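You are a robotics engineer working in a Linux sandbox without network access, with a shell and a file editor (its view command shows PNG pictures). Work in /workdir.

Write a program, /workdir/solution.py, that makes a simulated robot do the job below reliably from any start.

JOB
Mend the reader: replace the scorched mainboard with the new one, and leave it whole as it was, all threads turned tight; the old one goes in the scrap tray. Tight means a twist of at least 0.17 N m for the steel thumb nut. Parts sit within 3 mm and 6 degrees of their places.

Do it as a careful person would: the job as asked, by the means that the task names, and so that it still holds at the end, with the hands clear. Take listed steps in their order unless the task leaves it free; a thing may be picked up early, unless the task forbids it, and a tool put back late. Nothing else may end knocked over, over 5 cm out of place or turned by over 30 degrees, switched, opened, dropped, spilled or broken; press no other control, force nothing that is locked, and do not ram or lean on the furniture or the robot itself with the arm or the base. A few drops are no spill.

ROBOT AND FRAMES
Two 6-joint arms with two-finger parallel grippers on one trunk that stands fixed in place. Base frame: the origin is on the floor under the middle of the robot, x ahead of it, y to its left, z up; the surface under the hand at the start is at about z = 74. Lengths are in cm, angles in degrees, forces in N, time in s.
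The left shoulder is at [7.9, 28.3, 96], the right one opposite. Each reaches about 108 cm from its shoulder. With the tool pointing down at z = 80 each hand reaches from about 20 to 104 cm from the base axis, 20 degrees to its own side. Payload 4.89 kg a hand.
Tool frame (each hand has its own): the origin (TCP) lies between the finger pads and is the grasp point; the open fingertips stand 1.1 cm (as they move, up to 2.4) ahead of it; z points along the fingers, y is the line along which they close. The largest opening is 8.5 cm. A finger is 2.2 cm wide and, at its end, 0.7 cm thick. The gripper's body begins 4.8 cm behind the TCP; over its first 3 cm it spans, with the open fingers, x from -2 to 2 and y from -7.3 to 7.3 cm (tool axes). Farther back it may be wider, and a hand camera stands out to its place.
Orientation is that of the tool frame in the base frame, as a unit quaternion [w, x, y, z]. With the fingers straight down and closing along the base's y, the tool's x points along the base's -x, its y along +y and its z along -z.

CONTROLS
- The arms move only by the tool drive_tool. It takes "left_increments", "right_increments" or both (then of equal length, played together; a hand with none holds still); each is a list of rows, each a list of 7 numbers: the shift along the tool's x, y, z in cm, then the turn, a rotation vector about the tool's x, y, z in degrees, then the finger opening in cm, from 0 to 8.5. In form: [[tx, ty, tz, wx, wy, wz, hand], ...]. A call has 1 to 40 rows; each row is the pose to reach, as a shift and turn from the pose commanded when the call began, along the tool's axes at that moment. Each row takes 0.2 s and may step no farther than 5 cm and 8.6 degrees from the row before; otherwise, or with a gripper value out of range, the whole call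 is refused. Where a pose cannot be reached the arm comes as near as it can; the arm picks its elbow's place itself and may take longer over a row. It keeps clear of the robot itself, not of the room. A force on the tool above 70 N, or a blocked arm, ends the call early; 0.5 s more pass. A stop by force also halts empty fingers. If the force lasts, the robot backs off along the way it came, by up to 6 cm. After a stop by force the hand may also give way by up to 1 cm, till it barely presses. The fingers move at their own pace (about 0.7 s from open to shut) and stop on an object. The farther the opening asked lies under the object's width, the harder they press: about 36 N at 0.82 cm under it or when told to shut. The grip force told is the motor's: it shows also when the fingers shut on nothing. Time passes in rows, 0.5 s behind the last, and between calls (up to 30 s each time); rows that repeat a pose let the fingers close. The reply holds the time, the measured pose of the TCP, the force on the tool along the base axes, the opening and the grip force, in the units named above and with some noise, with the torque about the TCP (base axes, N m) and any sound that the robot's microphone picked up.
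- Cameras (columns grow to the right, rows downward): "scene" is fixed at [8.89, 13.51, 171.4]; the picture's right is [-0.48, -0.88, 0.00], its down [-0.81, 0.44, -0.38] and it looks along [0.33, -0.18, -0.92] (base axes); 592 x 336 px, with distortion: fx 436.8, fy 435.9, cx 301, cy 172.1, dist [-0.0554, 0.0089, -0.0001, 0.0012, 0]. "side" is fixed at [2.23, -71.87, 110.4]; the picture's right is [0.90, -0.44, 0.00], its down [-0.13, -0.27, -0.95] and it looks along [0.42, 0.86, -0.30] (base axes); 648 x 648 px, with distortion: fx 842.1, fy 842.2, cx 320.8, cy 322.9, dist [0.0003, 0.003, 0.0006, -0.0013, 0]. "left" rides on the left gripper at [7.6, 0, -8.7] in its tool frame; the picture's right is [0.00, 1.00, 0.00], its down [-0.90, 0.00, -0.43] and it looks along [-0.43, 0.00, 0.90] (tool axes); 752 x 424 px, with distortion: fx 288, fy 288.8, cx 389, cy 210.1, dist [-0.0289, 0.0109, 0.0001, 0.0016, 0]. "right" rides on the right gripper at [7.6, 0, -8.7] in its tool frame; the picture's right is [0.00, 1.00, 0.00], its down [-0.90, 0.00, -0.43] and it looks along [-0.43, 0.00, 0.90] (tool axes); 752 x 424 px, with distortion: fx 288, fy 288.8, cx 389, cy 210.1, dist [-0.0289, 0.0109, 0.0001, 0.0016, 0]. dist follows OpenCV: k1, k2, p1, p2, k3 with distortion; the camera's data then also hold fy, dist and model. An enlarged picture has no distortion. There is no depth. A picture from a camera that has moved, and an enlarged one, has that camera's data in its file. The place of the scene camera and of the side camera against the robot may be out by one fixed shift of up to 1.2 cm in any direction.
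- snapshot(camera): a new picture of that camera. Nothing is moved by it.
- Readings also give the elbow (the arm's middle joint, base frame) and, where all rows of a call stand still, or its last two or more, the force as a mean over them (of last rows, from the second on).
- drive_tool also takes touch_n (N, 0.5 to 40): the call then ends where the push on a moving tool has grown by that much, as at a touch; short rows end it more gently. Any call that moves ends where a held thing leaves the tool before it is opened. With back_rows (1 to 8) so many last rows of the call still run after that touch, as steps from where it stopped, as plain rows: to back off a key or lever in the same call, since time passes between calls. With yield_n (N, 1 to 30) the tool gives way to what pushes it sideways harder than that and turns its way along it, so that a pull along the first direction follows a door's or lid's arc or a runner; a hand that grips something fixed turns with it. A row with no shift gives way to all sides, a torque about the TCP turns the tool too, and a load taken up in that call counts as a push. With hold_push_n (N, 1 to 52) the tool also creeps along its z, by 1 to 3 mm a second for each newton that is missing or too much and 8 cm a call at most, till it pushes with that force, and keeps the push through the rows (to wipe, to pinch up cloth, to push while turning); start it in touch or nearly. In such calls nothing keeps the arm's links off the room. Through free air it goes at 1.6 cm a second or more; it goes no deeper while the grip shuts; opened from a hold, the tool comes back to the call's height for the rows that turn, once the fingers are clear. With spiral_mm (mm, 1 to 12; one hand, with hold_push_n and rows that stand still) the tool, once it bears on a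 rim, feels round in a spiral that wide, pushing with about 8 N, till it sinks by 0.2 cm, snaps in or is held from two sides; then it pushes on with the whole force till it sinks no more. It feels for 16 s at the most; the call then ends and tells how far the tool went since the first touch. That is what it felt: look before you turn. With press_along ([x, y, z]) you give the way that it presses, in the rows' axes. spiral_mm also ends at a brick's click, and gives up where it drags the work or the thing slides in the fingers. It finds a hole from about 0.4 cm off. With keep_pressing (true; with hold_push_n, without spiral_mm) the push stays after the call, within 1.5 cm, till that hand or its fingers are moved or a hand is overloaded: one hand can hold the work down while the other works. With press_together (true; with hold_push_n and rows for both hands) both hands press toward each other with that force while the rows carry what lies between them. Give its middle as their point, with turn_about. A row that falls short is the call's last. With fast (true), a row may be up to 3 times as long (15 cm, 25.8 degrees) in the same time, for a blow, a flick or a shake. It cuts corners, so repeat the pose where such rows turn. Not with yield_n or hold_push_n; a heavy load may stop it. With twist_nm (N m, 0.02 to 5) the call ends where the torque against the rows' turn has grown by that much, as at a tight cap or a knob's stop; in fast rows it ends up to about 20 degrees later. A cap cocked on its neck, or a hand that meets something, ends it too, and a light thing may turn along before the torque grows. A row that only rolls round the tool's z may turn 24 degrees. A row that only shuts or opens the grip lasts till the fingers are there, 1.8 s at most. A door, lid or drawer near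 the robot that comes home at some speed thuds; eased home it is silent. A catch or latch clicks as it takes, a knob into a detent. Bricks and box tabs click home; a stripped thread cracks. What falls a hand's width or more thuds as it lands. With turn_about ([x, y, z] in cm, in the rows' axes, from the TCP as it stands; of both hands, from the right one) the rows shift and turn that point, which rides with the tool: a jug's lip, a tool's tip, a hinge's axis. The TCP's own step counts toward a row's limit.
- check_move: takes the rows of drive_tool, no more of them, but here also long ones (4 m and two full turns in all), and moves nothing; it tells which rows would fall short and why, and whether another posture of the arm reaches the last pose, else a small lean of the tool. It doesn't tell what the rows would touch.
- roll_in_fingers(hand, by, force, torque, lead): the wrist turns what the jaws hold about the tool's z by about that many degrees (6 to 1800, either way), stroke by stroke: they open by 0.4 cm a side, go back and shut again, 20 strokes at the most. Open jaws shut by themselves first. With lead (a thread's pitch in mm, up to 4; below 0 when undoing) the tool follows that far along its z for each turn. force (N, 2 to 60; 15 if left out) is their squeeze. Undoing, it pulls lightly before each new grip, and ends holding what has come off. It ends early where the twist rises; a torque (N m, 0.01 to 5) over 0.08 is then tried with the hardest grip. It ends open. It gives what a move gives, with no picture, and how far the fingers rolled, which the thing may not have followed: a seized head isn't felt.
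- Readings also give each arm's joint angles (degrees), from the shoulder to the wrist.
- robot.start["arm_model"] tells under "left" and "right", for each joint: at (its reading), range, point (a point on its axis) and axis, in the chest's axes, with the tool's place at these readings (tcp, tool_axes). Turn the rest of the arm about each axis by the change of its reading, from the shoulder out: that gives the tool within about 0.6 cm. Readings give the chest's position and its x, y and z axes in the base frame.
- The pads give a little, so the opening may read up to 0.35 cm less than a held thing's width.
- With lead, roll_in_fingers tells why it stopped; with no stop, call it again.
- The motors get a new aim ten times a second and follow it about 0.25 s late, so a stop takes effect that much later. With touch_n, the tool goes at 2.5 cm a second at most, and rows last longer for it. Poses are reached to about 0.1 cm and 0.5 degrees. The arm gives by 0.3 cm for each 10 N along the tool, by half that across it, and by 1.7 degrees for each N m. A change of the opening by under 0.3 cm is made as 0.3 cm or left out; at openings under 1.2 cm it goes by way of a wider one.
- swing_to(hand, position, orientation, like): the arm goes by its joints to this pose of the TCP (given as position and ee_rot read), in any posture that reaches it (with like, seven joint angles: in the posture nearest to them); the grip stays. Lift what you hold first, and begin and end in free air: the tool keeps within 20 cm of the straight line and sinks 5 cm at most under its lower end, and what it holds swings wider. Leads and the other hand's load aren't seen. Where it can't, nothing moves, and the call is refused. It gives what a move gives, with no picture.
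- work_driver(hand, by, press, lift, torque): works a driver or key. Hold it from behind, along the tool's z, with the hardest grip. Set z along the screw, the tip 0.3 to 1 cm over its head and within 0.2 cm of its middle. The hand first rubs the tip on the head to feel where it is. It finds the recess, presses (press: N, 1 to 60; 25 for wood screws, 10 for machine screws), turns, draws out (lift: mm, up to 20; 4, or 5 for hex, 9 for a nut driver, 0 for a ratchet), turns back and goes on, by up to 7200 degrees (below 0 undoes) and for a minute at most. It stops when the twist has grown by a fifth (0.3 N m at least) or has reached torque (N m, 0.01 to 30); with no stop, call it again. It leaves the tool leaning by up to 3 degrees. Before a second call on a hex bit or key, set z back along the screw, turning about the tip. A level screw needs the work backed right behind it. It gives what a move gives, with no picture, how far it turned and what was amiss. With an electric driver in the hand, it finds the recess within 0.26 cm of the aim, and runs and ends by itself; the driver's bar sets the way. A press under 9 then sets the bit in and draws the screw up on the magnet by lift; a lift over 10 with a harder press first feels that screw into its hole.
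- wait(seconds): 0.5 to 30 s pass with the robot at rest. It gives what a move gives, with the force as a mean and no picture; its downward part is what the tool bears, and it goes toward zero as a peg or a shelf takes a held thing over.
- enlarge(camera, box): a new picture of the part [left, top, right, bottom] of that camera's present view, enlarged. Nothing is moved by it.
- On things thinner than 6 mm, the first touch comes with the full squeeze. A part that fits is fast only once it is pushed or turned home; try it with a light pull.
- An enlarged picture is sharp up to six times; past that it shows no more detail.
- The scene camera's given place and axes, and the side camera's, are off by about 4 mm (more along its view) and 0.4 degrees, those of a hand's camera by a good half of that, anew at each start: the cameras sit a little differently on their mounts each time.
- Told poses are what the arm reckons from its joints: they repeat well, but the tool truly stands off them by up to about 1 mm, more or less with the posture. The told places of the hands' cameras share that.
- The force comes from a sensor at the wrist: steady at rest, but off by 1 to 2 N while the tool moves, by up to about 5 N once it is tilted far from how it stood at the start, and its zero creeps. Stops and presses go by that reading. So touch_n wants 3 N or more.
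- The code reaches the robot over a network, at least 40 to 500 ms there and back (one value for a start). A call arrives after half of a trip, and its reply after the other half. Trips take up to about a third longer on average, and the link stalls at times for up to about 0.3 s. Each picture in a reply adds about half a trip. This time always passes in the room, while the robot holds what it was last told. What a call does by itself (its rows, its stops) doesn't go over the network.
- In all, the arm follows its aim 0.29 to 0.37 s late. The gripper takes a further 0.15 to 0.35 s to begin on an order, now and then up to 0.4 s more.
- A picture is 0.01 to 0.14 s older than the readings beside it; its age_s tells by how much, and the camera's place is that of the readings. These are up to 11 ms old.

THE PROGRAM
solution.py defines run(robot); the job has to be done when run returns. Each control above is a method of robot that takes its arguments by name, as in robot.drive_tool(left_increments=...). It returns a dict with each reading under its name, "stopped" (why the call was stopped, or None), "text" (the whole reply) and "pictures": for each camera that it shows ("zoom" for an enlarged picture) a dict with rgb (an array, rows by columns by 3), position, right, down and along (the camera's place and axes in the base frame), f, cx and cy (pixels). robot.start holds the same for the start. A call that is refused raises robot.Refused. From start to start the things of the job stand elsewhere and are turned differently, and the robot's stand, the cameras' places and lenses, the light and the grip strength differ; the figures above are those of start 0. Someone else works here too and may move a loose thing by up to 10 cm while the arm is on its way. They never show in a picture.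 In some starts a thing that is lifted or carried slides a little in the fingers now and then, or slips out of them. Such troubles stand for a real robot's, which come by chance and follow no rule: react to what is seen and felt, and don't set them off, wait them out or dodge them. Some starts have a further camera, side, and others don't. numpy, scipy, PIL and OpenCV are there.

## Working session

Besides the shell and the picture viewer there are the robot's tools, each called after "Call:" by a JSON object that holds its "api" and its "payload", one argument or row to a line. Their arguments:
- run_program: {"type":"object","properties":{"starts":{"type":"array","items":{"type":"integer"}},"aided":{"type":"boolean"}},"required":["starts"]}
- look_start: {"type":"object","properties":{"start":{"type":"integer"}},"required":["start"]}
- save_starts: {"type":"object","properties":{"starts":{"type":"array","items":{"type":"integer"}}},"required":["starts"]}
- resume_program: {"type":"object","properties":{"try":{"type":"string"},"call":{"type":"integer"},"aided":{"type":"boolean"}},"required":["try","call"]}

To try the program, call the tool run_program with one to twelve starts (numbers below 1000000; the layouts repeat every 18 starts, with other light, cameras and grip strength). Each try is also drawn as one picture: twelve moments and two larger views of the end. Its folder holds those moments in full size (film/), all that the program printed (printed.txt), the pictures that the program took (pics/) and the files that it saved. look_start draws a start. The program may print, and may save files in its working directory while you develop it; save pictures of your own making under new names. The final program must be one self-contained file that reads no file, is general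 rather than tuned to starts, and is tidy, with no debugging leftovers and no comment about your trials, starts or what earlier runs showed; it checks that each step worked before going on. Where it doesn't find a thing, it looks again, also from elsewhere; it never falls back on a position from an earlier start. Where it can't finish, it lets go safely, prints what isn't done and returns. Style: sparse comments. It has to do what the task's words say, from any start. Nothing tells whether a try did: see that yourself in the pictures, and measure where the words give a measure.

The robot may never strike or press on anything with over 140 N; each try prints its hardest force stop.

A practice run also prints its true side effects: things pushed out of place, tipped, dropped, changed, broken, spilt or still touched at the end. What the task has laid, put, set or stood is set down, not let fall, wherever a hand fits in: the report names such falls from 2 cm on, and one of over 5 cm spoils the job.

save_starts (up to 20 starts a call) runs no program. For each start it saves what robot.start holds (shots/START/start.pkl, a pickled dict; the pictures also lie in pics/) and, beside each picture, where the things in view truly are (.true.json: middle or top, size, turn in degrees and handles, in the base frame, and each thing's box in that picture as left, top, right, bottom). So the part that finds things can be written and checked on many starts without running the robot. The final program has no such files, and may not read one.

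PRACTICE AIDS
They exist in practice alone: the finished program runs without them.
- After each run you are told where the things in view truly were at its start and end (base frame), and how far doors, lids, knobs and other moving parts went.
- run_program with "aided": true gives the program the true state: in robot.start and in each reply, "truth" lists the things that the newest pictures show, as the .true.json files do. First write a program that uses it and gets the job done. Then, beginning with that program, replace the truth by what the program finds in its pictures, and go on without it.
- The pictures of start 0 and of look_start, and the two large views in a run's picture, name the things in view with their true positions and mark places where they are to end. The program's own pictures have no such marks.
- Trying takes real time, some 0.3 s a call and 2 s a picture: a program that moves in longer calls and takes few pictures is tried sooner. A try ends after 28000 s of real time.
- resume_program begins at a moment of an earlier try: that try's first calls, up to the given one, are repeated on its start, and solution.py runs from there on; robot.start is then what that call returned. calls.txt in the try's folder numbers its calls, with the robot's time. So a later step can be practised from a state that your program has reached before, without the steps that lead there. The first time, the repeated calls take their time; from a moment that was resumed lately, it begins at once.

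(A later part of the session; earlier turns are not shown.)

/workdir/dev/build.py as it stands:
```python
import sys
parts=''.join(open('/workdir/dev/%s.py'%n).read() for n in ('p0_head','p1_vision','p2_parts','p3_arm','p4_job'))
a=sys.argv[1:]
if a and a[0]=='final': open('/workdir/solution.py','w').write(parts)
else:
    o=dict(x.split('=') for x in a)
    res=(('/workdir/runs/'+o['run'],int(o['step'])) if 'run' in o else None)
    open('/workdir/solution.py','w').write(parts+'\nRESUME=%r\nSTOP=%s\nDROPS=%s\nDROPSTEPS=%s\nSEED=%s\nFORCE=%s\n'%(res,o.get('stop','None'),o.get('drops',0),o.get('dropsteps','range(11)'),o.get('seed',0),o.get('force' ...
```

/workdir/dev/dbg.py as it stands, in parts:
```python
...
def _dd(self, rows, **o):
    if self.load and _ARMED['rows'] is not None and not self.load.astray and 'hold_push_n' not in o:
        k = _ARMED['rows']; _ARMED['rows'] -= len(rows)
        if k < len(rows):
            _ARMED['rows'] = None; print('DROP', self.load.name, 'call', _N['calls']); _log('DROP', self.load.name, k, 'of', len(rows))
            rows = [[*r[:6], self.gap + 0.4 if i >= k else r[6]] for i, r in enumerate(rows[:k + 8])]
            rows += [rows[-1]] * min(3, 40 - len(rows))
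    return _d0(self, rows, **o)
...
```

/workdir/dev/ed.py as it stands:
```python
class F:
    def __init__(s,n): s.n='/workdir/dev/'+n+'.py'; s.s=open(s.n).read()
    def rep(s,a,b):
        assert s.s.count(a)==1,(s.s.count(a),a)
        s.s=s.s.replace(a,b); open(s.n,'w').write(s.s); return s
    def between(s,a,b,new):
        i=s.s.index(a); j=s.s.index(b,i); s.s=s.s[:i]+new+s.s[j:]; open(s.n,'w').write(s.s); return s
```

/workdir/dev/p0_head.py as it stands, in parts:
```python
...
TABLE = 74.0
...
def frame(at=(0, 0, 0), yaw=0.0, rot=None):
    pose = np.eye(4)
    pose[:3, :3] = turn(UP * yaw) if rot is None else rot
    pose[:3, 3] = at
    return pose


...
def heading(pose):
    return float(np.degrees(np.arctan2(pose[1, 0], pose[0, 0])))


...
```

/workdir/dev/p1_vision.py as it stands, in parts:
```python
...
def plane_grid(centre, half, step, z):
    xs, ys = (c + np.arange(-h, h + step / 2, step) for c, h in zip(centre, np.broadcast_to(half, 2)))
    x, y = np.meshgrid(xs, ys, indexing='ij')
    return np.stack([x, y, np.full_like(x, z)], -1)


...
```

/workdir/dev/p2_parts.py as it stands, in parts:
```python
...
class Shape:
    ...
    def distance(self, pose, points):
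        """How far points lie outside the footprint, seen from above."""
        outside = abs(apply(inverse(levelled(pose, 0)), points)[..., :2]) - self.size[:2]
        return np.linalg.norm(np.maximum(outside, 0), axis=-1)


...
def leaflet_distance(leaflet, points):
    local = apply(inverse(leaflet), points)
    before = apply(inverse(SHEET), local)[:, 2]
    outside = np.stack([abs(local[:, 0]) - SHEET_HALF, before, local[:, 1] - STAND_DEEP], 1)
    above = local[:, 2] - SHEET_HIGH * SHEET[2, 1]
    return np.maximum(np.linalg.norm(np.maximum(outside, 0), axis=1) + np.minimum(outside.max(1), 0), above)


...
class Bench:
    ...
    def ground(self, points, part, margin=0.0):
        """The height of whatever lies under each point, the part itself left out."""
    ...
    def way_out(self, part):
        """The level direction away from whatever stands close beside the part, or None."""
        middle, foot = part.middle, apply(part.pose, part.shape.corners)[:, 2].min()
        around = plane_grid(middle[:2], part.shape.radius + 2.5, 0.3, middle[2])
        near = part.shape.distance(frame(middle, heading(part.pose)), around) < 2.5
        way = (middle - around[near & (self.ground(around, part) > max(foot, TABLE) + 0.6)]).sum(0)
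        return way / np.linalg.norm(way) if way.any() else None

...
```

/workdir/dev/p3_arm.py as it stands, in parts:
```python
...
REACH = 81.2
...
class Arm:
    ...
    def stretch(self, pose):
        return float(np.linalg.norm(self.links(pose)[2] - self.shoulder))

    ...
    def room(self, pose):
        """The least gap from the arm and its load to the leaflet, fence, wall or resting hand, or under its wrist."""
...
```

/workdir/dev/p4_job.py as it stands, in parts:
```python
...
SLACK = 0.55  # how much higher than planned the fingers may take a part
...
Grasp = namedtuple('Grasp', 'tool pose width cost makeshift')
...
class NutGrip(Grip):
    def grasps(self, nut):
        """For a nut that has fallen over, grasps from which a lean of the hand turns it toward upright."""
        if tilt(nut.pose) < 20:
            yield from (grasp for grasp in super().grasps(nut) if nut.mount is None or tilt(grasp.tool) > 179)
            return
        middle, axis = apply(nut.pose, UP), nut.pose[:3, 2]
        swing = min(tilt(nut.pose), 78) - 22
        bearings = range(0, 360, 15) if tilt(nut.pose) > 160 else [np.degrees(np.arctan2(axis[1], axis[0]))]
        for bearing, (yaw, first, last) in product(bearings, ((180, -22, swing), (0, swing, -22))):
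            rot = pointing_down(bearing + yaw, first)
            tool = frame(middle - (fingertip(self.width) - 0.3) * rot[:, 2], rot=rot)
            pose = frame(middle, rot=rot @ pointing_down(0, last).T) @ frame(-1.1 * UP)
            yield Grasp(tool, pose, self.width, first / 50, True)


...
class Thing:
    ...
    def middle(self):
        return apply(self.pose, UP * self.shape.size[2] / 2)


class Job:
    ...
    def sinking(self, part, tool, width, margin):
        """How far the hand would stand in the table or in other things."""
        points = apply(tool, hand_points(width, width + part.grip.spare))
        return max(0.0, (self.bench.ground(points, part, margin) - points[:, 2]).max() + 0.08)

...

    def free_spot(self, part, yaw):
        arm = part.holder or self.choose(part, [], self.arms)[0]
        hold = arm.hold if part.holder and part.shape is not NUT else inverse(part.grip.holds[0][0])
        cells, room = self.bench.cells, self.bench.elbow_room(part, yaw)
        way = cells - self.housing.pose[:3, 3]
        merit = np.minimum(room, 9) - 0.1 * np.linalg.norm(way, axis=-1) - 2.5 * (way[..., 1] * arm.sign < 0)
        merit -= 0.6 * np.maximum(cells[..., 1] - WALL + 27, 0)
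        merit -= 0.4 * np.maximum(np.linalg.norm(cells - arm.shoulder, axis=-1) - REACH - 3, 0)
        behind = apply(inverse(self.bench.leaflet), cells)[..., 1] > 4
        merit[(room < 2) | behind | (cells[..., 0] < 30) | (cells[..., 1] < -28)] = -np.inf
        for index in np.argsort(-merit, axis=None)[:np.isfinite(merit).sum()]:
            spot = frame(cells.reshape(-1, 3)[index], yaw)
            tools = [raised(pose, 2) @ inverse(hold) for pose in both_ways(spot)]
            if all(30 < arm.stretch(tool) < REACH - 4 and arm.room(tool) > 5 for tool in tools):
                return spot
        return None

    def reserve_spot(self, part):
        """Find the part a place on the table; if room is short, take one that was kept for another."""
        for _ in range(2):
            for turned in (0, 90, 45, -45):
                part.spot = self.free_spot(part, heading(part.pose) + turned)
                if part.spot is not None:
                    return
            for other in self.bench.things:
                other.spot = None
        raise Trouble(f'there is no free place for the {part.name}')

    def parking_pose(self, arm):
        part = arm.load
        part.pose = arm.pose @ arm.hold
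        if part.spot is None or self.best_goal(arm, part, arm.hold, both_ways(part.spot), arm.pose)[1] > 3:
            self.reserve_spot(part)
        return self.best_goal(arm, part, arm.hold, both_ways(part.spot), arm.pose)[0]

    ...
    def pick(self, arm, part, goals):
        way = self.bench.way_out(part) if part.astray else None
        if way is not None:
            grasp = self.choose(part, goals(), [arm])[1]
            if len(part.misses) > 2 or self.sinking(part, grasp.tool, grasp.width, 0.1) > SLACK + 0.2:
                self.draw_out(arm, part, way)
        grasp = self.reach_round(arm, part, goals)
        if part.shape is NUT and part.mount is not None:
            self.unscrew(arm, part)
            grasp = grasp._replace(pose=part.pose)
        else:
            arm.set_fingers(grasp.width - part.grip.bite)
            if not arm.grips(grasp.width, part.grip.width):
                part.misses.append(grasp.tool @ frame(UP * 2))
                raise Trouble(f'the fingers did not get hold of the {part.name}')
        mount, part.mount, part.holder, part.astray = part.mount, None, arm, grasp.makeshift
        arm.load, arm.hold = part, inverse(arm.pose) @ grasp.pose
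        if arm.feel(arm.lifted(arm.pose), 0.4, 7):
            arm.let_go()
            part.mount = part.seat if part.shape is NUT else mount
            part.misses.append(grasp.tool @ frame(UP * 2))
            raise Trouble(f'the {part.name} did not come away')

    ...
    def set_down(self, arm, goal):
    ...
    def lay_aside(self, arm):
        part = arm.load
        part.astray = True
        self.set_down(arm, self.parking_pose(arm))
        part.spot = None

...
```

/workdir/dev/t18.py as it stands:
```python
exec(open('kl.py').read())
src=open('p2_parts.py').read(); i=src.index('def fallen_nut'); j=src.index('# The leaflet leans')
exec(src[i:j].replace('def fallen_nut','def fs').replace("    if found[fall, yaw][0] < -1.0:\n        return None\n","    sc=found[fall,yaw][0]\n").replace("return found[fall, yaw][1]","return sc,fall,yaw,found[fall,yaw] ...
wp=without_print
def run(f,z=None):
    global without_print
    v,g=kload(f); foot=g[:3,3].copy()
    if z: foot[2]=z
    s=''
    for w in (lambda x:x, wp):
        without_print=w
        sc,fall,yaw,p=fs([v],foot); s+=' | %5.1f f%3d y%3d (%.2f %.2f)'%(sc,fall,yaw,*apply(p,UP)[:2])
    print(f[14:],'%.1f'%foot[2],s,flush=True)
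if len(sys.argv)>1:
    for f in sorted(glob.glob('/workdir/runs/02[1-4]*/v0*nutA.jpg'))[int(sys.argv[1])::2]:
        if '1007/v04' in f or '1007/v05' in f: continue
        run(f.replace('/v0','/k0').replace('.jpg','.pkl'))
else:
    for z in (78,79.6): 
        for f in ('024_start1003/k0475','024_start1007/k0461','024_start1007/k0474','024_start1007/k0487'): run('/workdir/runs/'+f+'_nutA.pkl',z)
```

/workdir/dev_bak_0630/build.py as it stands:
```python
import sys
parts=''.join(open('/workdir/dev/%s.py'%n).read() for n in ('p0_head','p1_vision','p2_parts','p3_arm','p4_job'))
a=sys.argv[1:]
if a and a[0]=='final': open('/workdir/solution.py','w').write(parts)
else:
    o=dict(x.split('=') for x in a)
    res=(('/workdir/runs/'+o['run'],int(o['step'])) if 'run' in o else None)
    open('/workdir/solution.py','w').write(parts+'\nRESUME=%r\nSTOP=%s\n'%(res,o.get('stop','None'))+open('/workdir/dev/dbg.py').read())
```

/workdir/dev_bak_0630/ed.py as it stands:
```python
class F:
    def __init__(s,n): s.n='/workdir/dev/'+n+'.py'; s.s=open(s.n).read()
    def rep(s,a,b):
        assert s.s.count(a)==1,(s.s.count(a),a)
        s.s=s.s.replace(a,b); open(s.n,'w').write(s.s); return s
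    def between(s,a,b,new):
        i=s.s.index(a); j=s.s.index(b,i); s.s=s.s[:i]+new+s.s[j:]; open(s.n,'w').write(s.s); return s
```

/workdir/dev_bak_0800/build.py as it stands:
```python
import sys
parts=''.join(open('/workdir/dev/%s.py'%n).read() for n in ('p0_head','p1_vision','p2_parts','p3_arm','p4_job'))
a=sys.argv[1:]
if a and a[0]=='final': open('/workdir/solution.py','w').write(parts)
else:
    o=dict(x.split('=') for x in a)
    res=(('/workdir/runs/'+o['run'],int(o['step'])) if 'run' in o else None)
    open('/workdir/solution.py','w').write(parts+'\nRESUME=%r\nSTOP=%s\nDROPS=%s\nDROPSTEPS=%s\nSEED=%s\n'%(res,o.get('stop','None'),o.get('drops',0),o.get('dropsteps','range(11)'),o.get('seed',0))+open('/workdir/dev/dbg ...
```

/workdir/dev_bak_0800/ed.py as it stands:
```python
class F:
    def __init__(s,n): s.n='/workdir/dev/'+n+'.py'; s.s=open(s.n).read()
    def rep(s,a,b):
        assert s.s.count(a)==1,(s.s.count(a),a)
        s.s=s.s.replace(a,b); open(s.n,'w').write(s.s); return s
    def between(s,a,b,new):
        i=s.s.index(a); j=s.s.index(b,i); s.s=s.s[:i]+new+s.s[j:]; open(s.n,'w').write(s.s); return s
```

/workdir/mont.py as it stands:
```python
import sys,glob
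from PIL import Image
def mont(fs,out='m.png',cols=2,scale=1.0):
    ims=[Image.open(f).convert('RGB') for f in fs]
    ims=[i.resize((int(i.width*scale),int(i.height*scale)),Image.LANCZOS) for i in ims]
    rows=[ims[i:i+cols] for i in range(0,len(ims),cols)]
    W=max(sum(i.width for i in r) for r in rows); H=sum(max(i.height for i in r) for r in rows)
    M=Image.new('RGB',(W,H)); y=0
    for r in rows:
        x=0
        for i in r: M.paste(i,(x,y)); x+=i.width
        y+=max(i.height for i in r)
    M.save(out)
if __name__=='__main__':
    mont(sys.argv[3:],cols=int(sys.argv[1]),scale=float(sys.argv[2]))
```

```bash
cd /workdir/dev; python - <<'EOF'
from ed import F
F('p2_parts').rep('''    return np.where(wiped.mean(-1, keepdims=True) < 60, wiped, image)
''','''    black = cv2.morphologyEx(np.uint8(wiped.mean(-1) < 60), cv2.MORPH_OPEN, np.ones((17, 17), np.uint8))
    return np.where(black[..., None], wiped, image)
''')
EOF
python t18.py | tail -4; (python t18.py 0 > m1.txt & python t18.py 1 > m2.txt; wait); cat m1.txt m2.txt | sort | awk -F'|' '{gsub(/ +$/,"",$2); if ($2!=$3) print}' | head -40; ls ../runs/024_start1010 ../runs/024_start1010/film | grep -v "^[vk]0"; cd ..; python mont.py 2 0.8 runs/024_start1010/free.png $(ls runs/024_start1010/film/* | tail -1)
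```

```text
024_start1003/k0475_nutA.pkl 79.6  |   9.9 f  0 y  0 (40.42 15.34) |  11.2 f  0 y  0 (40.42 15.28)
024_start1007/k0461_nutA.pkl 79.6  |  24.1 f180 y  0 (70.47 18.05) |  -4.7 f180 y  0 (72.15 16.67)
024_start1007/k0474_nutA.pkl 79.6  |  24.5 f180 y  0 (70.35 18.23) |  -4.9 f 44 y120 (71.85 19.37)
024_start1007/k0487_nutA.pkl 79.6  |  23.9 f180 y  0 (70.53 18.31) |  -4.4 f180 y  0 (72.39 19.63)
021_start69/k0112_nutA.pkl 74.0     10.6 f 90 y 90 (85.03 10.60)   10.8 f 90 y 90 (85.03 10.60)
021_start72/k0310_nutA.pkl 73.5     17.9 f180 y  0 (46.23 21.45)   18.0 f180 y  0 (46.23 21.45)
021_start72/k0321_nutA.pkl 73.5     14.2 f180 y  0 (46.16 21.49)   14.3 f180 y  0 (46.16 21.49)
021_start72/k0332_nutA.pkl 73.5     15.4 f180 y  0 (46.24 21.53)   15.8 f180 y  0 (46.24 21.53)
021_start72/k0343_nutA.pkl 73.5     17.8 f180 y  0 (46.26 21.46)   17.9 f180 y  0 (46.26 21.46)
022_start72/k0014_nutA.pkl 74.0     18.8 f180 y  0 (46.24 21.50)   18.9 f180 y  0 (46.24 21.50)
024_start1011/k0095_nutA.pkl 78.0     19.1 f  0 y  0 (48.69 8.77)   19.2 f  0 y  0 (48.69 8.77)
../runs/024_start1010:
calls.txt
film
film.png
free.png
log.txt
pics
printed.txt
solution.py
state1.pkl
state2.pkl
state3.pkl
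state4.pkl

../runs/024_start1010/film:
00_0s.png
01_18s.png
02_42s.png
03_73s.png
04_103s.png
05_139s.png
06_170s.png
07_222s.png
08_269s.png
09_337s.png
10_397s.png
11_489s.png
```

View /workdir/m.png

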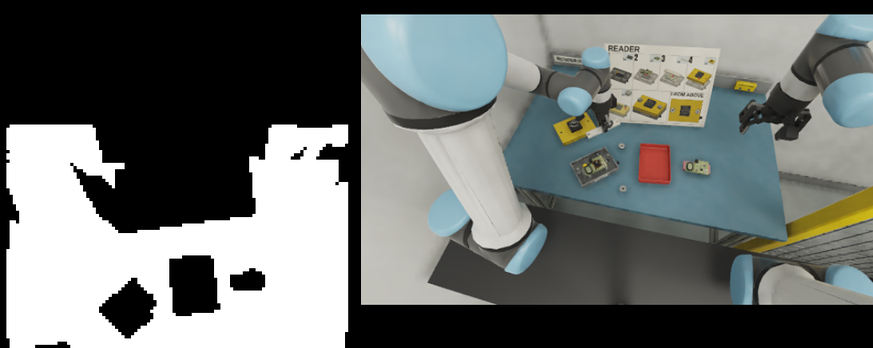

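```bash
cd /workdir/runs; grep -v "refine" 024_start1011/log.txt | awk '/===== 6/{c=1} c' | sed "s/\['head.*//" | cut -c1-200 | head -90; grep leaflet 024_start1011/log.txt | cut -c1-250; ls 024_start1011/v02* | head -30
```

```text
[ 201  443.3] ===== 6 fit the new board
[ 201  443.3] fit new board
[ 201  443.3] choose new board  
[ 201  443.3]    -> right  [ 52.44 -10.5   77.11] w64 t0 width 5.60 cost 0.0 crowd 0.0 sink 0.00 stretch 44.8 room 2.0
[ 201  443.3] find right new board 
[ 202  447.9]     r 19  [52.87 -5.67 83.82] w59 t0.5 gap 6.8 0.1 F [-0.4, -0.4, 0.1] T [0.04, -0.05, 0.01]  
[ 202  447.9] measure right new board  
[ 203  447.9]    -> new board (53.34 -10.94 75.40 y-90.7 t0.0) from (52.50 -9.90 75.40 y-96.0 t0.0) 
[ 203  447.9] pick right new board 
[ 203  447.9] pick right new board 
[ 203  447.9] reach_round right new board 
[ 203  447.9] choose new board  
[ 203  447.9]    -> right  [ 53.34 -11.54  77.11] w70 t0 width 5.60 cost 0.0 crowd 0.0 sink 0.00 stretch 45.0 room 1.1
[ 204  450.4]     r 5  [ 53.34 -11.61  82.56] w70 t0.4 gap 6.8 0.1 F [-0.5, 0.4, 0.3] T [-0.06, -0.05, 0.01]  
[ 205  452.7]     r 8 {'touch_n': 5} [ 53.33 -11.49  79.64] w70 t0.4 gap 6.8 0.0 F [-0.2, 0.2, 0.2] T [-0.02, -0.01, 0.02]  
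[ 205  452.7] measure right new board 
[ 206  452.7]    -> new board (53.34 -10.95 75.40 y-90.7 t0.0) from (53.34 -10.94 75.40 y-90.7 t0.0) 
[ 207  454.1]     r 2  [ 53.33 -11.61  79.65] w70 t0.5 gap 6.8 0.1 F [-0.2, -0.3, 0.5] T [0.07, -0.01, 0.01]  
[ 208  455.2]     r 2  [ 53.33 -11.53  79.65] w70 t0.2 gap 6.8 0.1 F [-0.5, -0.3, 0.0] T [0.03, -0.05, 0.02]  
[ 209  458.4]     r 12 {'touch_n': 5} [ 53.36 -11.5   77.1 ] w70 t0.2 gap 6.8 0.1 F [-0.2, 0.0, 0.3] T [0.0, -0.01, 0.02]  
[ 210  460.1]     r 1  [ 53.36 -11.5   77.11] w70 t0.2 gap 5.6 21.9 F [-0.6, 0.4, 0.5] T [-0.04, -0.07, 0.01]  
[ 211  463.8]     r 15 {'touch_n': 7} [ 53.36 -11.54  82.54] w70 t0.3 gap 5.6 21.3 F [-0.2, 0.1, -0.3] T [-0.01, 0.0, 0.0]  
[ 211  463.8] find right housing 
[ 211  463.8] DROP new board 0 of 11
[ 212  466.8]     r 11  [46.93  6.3  82.47] w13 t0.1 gap 6.0 0.1 F [-0.3, -0.5, -0.1] T [0.07, -0.03, 0.0]  
[ 212  466.8] TROUBLE in find the new board slipped from the fingers
[ 212  466.8] withdraw
[ 213  467.7]     l 1  [ 40.05  39.97 102.02] w-20 t0.5 gap 3.8 0.1 F [0.1, -0.8, 0.0] T [0.1, -0.01, 0.02]  
[ 214  468.9]     r 1  [46.93  6.3  82.47] w13 t0.1 gap 6.8 0.0 F [-0.4, -0.3, 0.6] T [0.04, -0.04, -0.01]  
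[ 215  470.6]     r 5  [46.97  6.28 88.11] w14 t0.1 gap 6.8 0.0 F [-0.6, -0.3, 0.3] T [0.03, -0.08, -0.01]  
[ 215  470.6] choose new board  
[ 215  470.6]    -> right  [46.87  6.28 76.11] w13 t0 width 5.60 cost 0.0 crowd 25.0 sink 1.98 stretch 52.0 room 8.7
[ 215  470.6] find right new board 
[ 216  472.8]     r 7  [50.35 10.61 88.15] w12 t0.1 gap 6.8 0.1 F [-0.7, -0.3, 0.1] T [0.05, -0.07, 0.02]  
[ 216  472.8] measure right new board  
[ 217  472.8]    -> new board None from (47.25 6.74 74.40 y-129.1 t0.0) anyhow
[ 218  472.8]       search 14 74.0 (56.65 -5.26 74.00 y96.0 t0.0) 0.39 (45.25 7.94 74.00 y36.0 t0.0) 0.34 (60.65 -7.26 74.00 y-12.0 t0.0) 0.30
[ 218  472.8]       search 14 76.0 (55.85 -4.06 76.00 y90.0 t0.0) 0.36 (59.25 -7.26 76.00 y-36.0 t0.0) 0.33 (45.25 7.74 76.00 y36.0 t0.0) 0.32
[ 218  472.8]       search 14 78.0 (58.25 -6.66 78.00 y-42.0 t0.0) 0.34 (55.05 -2.86 78.00 y90.0 t0.0) 0.34 (53.05 -6.86 78.00 y180.0 t0.0) 0.31
[ 219  485.3]     r 30  [43.11  3.86 88.15] w-151 t0.2 gap 6.8 0.0 F [-0.3, 0.2, 0.0] T [-0.02, -0.01, 0.0]  
[ 220  487.1]     r 5  [42.79  3.52 88.12] w-157 t0.0 gap 6.8 0.0 F [-0.3, -0.1, 0.3] T [0.01, -0.01, 0.0]  
[ 220  487.1] measure right new board  
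[ 221  487.1]    -> new board None from (45.25 7.94 74.00 y36.0 t0.0) anyhow
[ 222  493.8]     r 10  [ 57.18 -10.26  88.07] w-103 t0.2 gap 6.8 0.0 F [-0.6, 0.1, 0.1] T [-0.03, -0.06, 0.01]  
[ 222  493.8] measure right new board  
[ 223  493.8]    -> new board None from (56.65 -5.26 74.00 y96.0 t0.0) anyhow
[ 224  500.4]     r 6  [55.87 -8.75 88.18] w-111 t0.3 gap 6.8 0.0 F [0.3, 0.1, -0.3] T [0.01, 0.06, 0.0]  
[ 224  500.4] measure right new board  
[ 225  500.4]    -> new board None from (55.85 -4.06 76.00 y90.0 t0.0) anyhow
[ 226  512.3]     r 30  [ 50.34  10.6  100.13] w12 t0.1 gap 6.8 0.1 F [-0.8, 0.0, 0.2] T [0.0, -0.12, 0.0]  
[ 227  512.3]       search 26 74.0 (57.85 -10.26 74.00 y-102.0 t0.0) 0.54 (56.95 -4.86 74.00 y84.0 t0.0) 0.37 (54.85 -8.16 74.00 y-30.0 t0.0) 0.36
[ 227  512.3]       search 26 76.0 (56.95 -9.66 76.00 y-108.0 t0.0) 0.55 (55.75 -4.26 76.00 y96.0 t0.0) 0.35 (55.45 -12.96 76.00 y60.0 t0.0) 0.34
[ 227  512.3]       search 26 78.0 (57.55 -8.46 78.00 y-78.0 t0.0) 0.48 (53.65 -9.36 78.00 y18.0 t0.0) 0.34 (55.75 -3.36 78.00 y84.0 t0.0) 0.32
[ 228  519.3]     r 10  [58.41 -5.11 88.1 ] w49 t0.3 gap 6.8 0.1 F [-0.4, 0.2, 0.4] T [-0.02, -0.03, -0.01]  
[ 228  519.3] measure right new board  
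[ 229  519.3]    -> new board (57.27 -9.81 74.83 y-98.3 t14.3) from (56.95 -9.66 76.00 y-108.0 t0.0) anyhow
[ 229  519.3] pick right new board 
[ 229  519.3] pick right new board 
[ 229  519.3] choose new board  
[ 229  519.3]    -> right MAKESHIFT [ 57.22 -13.07  76.56] w-110 t16 width 5.60 cost 3.7 crowd 0.9 sink 0.44 stretch 51.1 room -0.2
[ 229  519.3] reach_round right new board 
[ 229  519.3] choose new board  
[ 229  519.3]    -> right MAKESHIFT [ 57.22 -13.07  76.56] w-110 t16 width 5.60 cost 3.7 crowd 0.9 sink 0.44 stretch 51.1 room -0.2
[ 230  528.5]     r 37  [ 54.12 -12.42  88.74] w-104 t14.8 gap 6.8 0.0 F [0.0, 0.5, 0.6] T [-0.07, 0.03, 0.02]  
[ 231  531.0]     r 9  [ 58.57 -13.28  88.95] w-110 t15.4 gap 6.8 0.1 F [-0.2, 0.0, 0.0] T [-0.01, 0.0, -0.01]  
[ 232  535.3]     r 17 {'touch_n': 5} [ 58.58 -13.26  81.97] w-110 t15.8 gap 6.8 0.1 F [-0.2, 0.4, 0.6] T [-0.05, -0.02, 0.02]  
[ 233  536.4]     r 2  [ 58.57 -13.26  82.36] w-110 t15.8 gap 6.8 0.1 F [-0.4, 0.0, 0.4] T [-0.02, -0.03, -0.01]  
[ 234  537.5]     r 2  [ 58.56 -13.25  82.38] w-110 t15.4 gap 6.8 0.0 F [0.0, 0.2, 0.2] T [-0.04, 0.03, 0.01]  
[ 235  543.1]     r 24 {'touch_n': 5} [ 57.22 -13.14  77.09] w-110 t15.5 gap 6.84 0.0 F [-1.5, -0.2, 3.4] T [-0.01, -0.08, 0.0]  
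[ 236  544.8]     r 1  [ 57.29 -13.14  77.36] w-110 t15.2 gap 4.8 3.7 F [-1.7, -0.2, 8.0] T [-0.07, -0.14, -0.01]  
[ 236  544.8] TROUBLE in pick the fingers did not get hold of the new board
[ 236  544.8] TROUBLE in pick the fingers did not get hold of the new board
[ 236  544.8] withdraw
[ 237  545.8]     l 1  [ 40.04  39.96 102.03] w-20 t0.5 gap 3.8 0.0 F [0.2, -0.1, -0.5] T [0.0, 0.01, 0.01]  
[ 238  548.2]     r 1  [ 57.29 -13.15  77.5 ] w-111 t15.2 gap 6.8 0.0 F [-1.2, 0.6, 1.7] T [-0.03, -0.05, 0.02]  
[ 239  550.3]     r 7  [ 57.28 -13.15  88.45] w-111 t15.5 gap 6.8 0.1 F [-0.1, 0.8, 0.1] T [-0.1, 0.02, 0.01]  
[ 239  550.3] choose new board  
[ 239  550.3]    -> right MAKESHIFT [ 57.39 -11.88  76.53] w-111 t16 width 5.60 cost 3.4 crowd 0.9 sink 0.47 stretch 51.8 room -1.4
[ 239  550.3] find right new board 
[ 240  552.9]     r 7  [ 56.59 -14.66  88.14] w-114 t0.4 gap 6.8 0.0 F [-0.3, 0.0, 0.2] T [0.0, -0.02, 0.01]  
[ 240  552.9] measure right new board  
[ 241  552.9]    -> new board (57.59 -9.74 74.79 y-95.7 t14.8) from (57.27 -9.81 74.83 y-98.3 t14.3) anyhow
[ 241  552.9] pick right new board 
[ 241  552.9] pick right new board 
[ 241  552.9] choose new board  
[ 241  552.9]    -> right MAKESHIFT [ 57.85 -11.55  76.47] w-111 t15 width 5.60 cost 2.4 crowd 0.9 sink 0.46 stretch 54.6 room -2.7
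[ 241  552.9] reach_round right new board 
[ 241  552.9] choose new board  
[ 241  552.9]    -> right MAKESHIFT [ 57.85 -11.55  76.47] w-111 t15 width 5.60 cost 2.4 crowd 0.9 sink 0.46 stretch 54.6 room -2.7
[ 241  552.9] TROUBLE in reach_round the new board is out of reach
[   6    6.5]    -> leaflet (61.40 8.80 74.00 y-96.0 t0.0) ('cover', '(43.80 7.95 76.00 y48.0 t0.0)') ('scrap tray', '(35.25 -19.05 74.00 y90.0 t0.0)') ('new board', '(52.50 -9.90 75.40 y-96.0 t0.0)')
024_start1011/v0200_board.jpg
024_start1011/v0203_board.jpg
024_start1011/v0206_board.jpg
024_start1011/v0217_boardA_none.jpg
024_start1011/v0221_boardA_none.jpg
024_start1011/v0223_boardA_none.jpg
024_start1011/v0225_boardA_none.jpg
024_start1011/v0229_boardA.jpg
024_start1011/v0241_boardA.jpg
024_start1011/v0245_boardA.jpg
024_start1011/v0249_boardA.jpg
024_start1011/v0253_boardA.jpg
024_start1011/v0257_boardA.jpg
024_start1011/v0261_boardA.jpg
024_start1011/v0265_boardA.jpg
024_start1011/v0269_boardA.jpg
```

```bash
cd /workdir/dev; cat > e14.py <<'EOF'
from ed import F
j=F('p4_job')
j.rep('''        """For a nut that has fallen over, grasps from which a lean of the hand turns it toward upright."""''',
'''        """For a nut that has fallen over, grasps from which a lean of the hand turns it toward upright,
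        and upright ones that only serve to move it where there is room for that."""''')
j.rep("((180, -22, swing), (0, swing, -22))):", "((180, -22, swing), (0, swing, -22), (0, 0, 0), (180, 0, 0))):")
j.rep("yield Grasp(tool, pose, self.width, first / 50, True)", "yield Grasp(tool, pose, self.width, first / 50 + 4 * (first == last), True)")
j.rep("def free_spot(self, part, yaw):", "def free_spot(self, part, yaw, clearance):")
j.rep("merit[(room < 2) | behind", "merit[(room < min(2, clearance / 2)) | behind")
j.rep("all(30 < arm.stretch(tool) < REACH - 4 and arm.room(tool) > 5 for tool in tools)", "all(min(30, 9 * clearance) < arm.stretch(tool) < REACH - 4 and arm.room(tool) > clearance for tool in tools)")
j.rep('''take one that was kept for another."""
        for _ in range(2):''','''one that was kept for another, or a tight one."""
        for clearance in (12 if part.astray else 5, 5, 2.5):''')
j.rep("self.free_spot(part, heading(part.pose) + turned)", "self.free_spot(part, heading(part.pose) + turned, clearance)")
j.rep('''        part.astray = True
        self.set_down(arm, self.parking_pose(arm))''','''        part.astray, part.spot = True, None
        self.set_down(arm, self.parking_pose(arm))''')
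j.rep('''            if len(part.misses) > 2 or self.sinking(part, grasp.tool, grasp.width, 0.1) > SLACK + 0.2:
                self.draw_out''','''            hemmed_in = self.sinking(part, grasp.tool, grasp.width, 0.1) > SLACK + 0.2 or arm.room(grasp.tool) < -1
            if hemmed_in or len(part.misses) > 2:
                self.draw_out''')
p=F('p2_parts')
p.rep('''        around = plane_grid(middle[:2], part.shape.radius + 2.5, 0.3, middle[2])
        near = part.shape.distance(frame(middle, heading(part.pose)), around) < 2.5
        way = (middle - around[near & (self.ground(around, part) > max(foot, TABLE) + 0.6)]).sum(0)
''','''        around = plane_grid(middle[:2], part.shape.radius + 2.5, 0.3, middle[2]).reshape(-1, 3)
        near = part.shape.distance(frame(middle, heading(part.pose)), around) < 2.5
        taken = (self.ground(around, part) > max(foot, TABLE) + 0.6) | (leaflet_distance(self.leaflet, around) < 3)
        way = (middle - around[near & taken]).sum(0)
''')
F('dbg').rep("rows[:k + 8]","rows[:k + 2]")
EOF
python e14.py; cat mock.py | head -120
```

```text
import sys,time
from truth import load
exec(''.join(open('/workdir/dev/%s.py'%n).read() for n in ('p0_head','p1_vision','p2_parts','p3_arm','p4_job')))
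class Mock:
    class Refused(Exception): pass
    def __init__(s,start):
        s.start=start; s.r=dict(start); s.clock=0; s.job=None; s.minroom=99; s.maxstretch=0; s.maxw=0
    def snapshot(s,camera): return {'pictures':{camera:s.start['pictures'][camera]}}
    def drive_tool(s,left_increments=None,right_increments=None,**o):
        side='left' if left_increments else 'right'; rows=left_increments or right_increments
        arm=s.job.arms[side=='right']; assert 0<len(rows)<=40
        prev=np.zeros(6); w=arm.wrist_angle(arm.pose)
        for r in rows:
            r=np.array(r[:6]); d=r-prev; pure=np.allclose(d[[0,1,3,4]],0)
            assert np.linalg.norm(d[:3])<=5 and np.linalg.norm(d[3:])<=(24 if pure else 8.6),(d,len(rows))
            prev=r; p=nudged(arm.pose,r)
            s.minroom=min(s.minroom,arm.room(p)); s.maxstretch=max(s.maxstretch,arm.stretch(p))
            w+=wrap(arm.wrist_angle(p)-w); s.maxw=max(s.maxw,abs(w))
        s.clock+=0.2*len(rows)+0.8
        q=Rotation.from_matrix(p[:3,:3]).as_quat()
        s.r[side+'_position']=p[:3,3]; s.r[side+'_ee_rot']=[q[3],*q[:3]]; s.r[side+'_finger_gap']=rows[-1][6]; s.r['stopped']=None; s.r[side+'_grasp_force']=30
        return s.r
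Arm.grips=lambda s,a,b:True
_f=Arm.feel
def feel(s,goal,step,force):
    up={0.12:0.8,0.15:0.7}.get(step,0); _f(s,raised(goal,up),step,force); return up>0
Arm.feel=feel
_r=Arm.roll
def roll(s,*a,**o): _r(s,*a,**o); return 'twist_nm' in o
Arm.roll=roll
Job.measure=lambda s,arm,t,g,a=False:g
Job.gauge=lambda s,arm:None
Job.turn_tight=lambda s,a,n:n.mount[2,3]<4.01
Job.orient_boards=lambda s,arm:None
fit_mount=lambda v,sh,g:(np.zeros(6),g,1)
_l=Arm.look
def look(s,points=None,at_load=False):
    v=_l(s); 
    if s.robot.clock>15: v.screens=[(np.eye(4),[((-999,)*3,(999,)*3)])]; v.sees=lambda p:np.zeros(p.shape[:-1],bool)
    return v
Arm.look=look
_rr=Job.reach_round
def rr(s,arm,part,goals):
    g=_rr(s,arm,part,goals); c=s.crowding(part,g.tool,g.width); s.note.append('%s:%s%d'%(part.name.split()[-1][:3],arm.side[0],180.5-tilt(arm.pose))+('(%.1f)'%c if c else '')); return g
Job.reach_round=rr
ims=[]
for st in map(int,sys.argv[1:]):
    d,T=load(st); m=Mock(d); job=m.job=Job(m); job.note=[]; t=time.time()
    steps=job.steps(); steps[0][1](); spots=[(p.name.split()[-1],p.spot) for p in job.bench.things if p.spot is not None]
    job.new.pose=levelled(frame(T['mainboard'][0],T['mainboard'][1]-90),75.4); job.rest.pose=levelled(job.new.pose,74); job.tray.pose=levelled(frame(*T['scrap tray']),74); job.place_reader(frame(*T['yellow cover']))
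    v=job.overview(); im=np.clip(v.rgb,0,255).astype('u1').copy()
    for p in job.bench.things:
        if p.spot is not None: cv2.polylines(im,[v.project(apply(p.spot,p.shape.corners[::2])).astype('i')],True,(255,0,0),2)
    ims.append(cv2.resize(im,(390,222),interpolation=cv2.INTER_AREA))
    m.clock=16
    try:
        for n,f in steps[1:]: f()
        job.stand_clear()
    except Trouble as e: print('FAIL',n,e)
    print(st,'clock %.0f room %.1f stretch %.1f w %.0f cpu %.0f'%(m.clock,m.minroom,m.maxstretch,m.maxw,time.time()-t),*job.note)
while len(ims)%4: ims.append(ims[0]*0)
cv2.imwrite('/workdir/m.png',np.vstack([np.hstack(ims[i:i+4]) for i in range(0,len(ims),4)])[...,::-1])
```

```bash
cd /workdir/dev; (python mock.py 0 1 2 3 4 5 6 7 8 > m1.txt 2>&1 & python mock.py 9 10 11 12 13 14 15 16 17 > m2.txt 2>&1; wait); cat m1.txt m2.txt | cut -c1-170; python build.py drops=1 seed=1
```

```text
0 clock 613 room 2.8 stretch 70.5 w 160 cpu 11 nut:l0 nut:l0 cov:l0 bar:l0 boa:r0 boa:r0 bar:l0 cov:l0 nut:l0 nut:l0 nut:l0 nut:l0
1 clock 615 room 2.6 stretch 69.3 w 160 cpu 11 nut:l0 nut:l0 cov:l0 bar:l0 boa:r0 boa:r0 bar:l0 cov:l0 nut:l0 nut:l0 nut:l0 nut:l0
2 clock 599 room 3.4 stretch 63.1 w 160 cpu 11 nut:l0 nut:l0 cov:l0 bar:l0 boa:r0 boa:r0 bar:l0 cov:l0 nut:l0 nut:l0 nut:l0 nut:l0
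3 clock 615 room 1.7 stretch 62.2 w 160 cpu 12 nut:l0 nut:l0 cov:l0 bar:l0 boa:r0 boa:r0 bar:l0 cov:l0 nut:l0 nut:l0 nut:l0 nut:l0
4 clock 605 room 3.8 stretch 60.3 w 160 cpu 12 nut:l0 nut:l0 cov:l0 bar:l0 boa:r0 boa:r0 bar:l0 cov:l0 nut:l0 nut:l0 nut:l0 nut:l0
5 clock 604 room 2.4 stretch 56.4 w 161 cpu 12 nut:l0 nut:l0 cov:l0 bar:l0 boa:r0 boa:r0 bar:l0 cov:l0 nut:l0 nut:l0 nut:l0 nut:l0
6 clock 609 room 1.6 stretch 77.4 w 160 cpu 11 nut:l0 nut:l0 cov:l0 bar:l0 boa:r0 boa:r0 bar:l0 cov:l0 nut:l0 nut:l0 nut:l0 nut:l0
7 clock 621 room 3.0 stretch 72.1 w 160 cpu 11 nut:l0 nut:l0 cov:l0 bar:l0 boa:r0 boa:r0 bar:l0 cov:l0 nut:l0 nut:l0 nut:l0 nut:l0
8 clock 606 room 2.8 stretch 74.8 w 160 cpu 12 nut:l0 nut:l0 cov:l0 bar:l0 boa:r0 boa:r0 bar:l0 cov:l0 nut:l0 nut:l0 nut:l0 nut:l0
9 clock 630 room 2.8 stretch 73.0 w 161 cpu 11 nut:l0 nut:l0 cov:l0 bar:l0 boa:r0 boa:r0 bar:l0 cov:l0 nut:l0 nut:l0 nut:l0 nut:l0
10 clock 612 room 4.3 stretch 74.3 w 160 cpu 11 nut:l0 nut:l0 cov:l0 bar:l0 boa:r0 boa:r0 bar:l0 cov:l0 nut:l0 nut:l0 nut:l0 nut:l0
11 clock 632 room 1.6 stretch 81.1 w 160 cpu 11 nut:l0 nut:l0 cov:l0 bar:l0 boa:r0 boa:r16 bar:l0 cov:l0 nut:l0 nut:l0 nut:l0 nut:l0
12 clock 612 room 0.3 stretch 63.9 w 160 cpu 12 nut:l0 nut:l0 cov:l0 bar:l0 boa:r0 boa:r0 bar:l0 cov:l0 nut:l0 nut:l0 nut:l0 nut:l0
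13 clock 606 room 1.0 stretch 59.0 w 160 cpu 12 nut:l0 nut:l0 cov:l0 bar:l0 boa:r0 boa:r0 bar:l0 cov:l0 nut:l0 nut:l0 nut:l0 nut:l0
14 clock 606 room 3.3 stretch 72.8 w 160 cpu 12 nut:l0 nut:l0 cov:l0 bar:l0 boa:r0 boa:r0 bar:l0 cov:l0 nut:l0 nut:l0 nut:l0 nut:l0
15 clock 642 room 4.3 stretch 81.2 w 160 cpu 11 nut:l0 nut:r0 cov:l0 bar:l0 boa:r0 boa:r0 bar:l0 cov:l0 nut:l0 nut:l0 nut:l12 nut:r0
16 clock 605 room 2.8 stretch 61.5 w 160 cpu 11 nut:l0 nut:l0 cov:l0 bar:l0 boa:r0 boa:r0 bar:l0 cov:l0 nut:l0 nut:l0 nut:l0 nut:l0
17 clock 610 room 1.3 stretch 79.8 w 160 cpu 12 nut:l0 nut:l0 cov:l0 bar:l0 boa:r0 boa:r0 bar:l0 cov:l0 nut:l0 nut:l0 nut:l0 nut:l0
```

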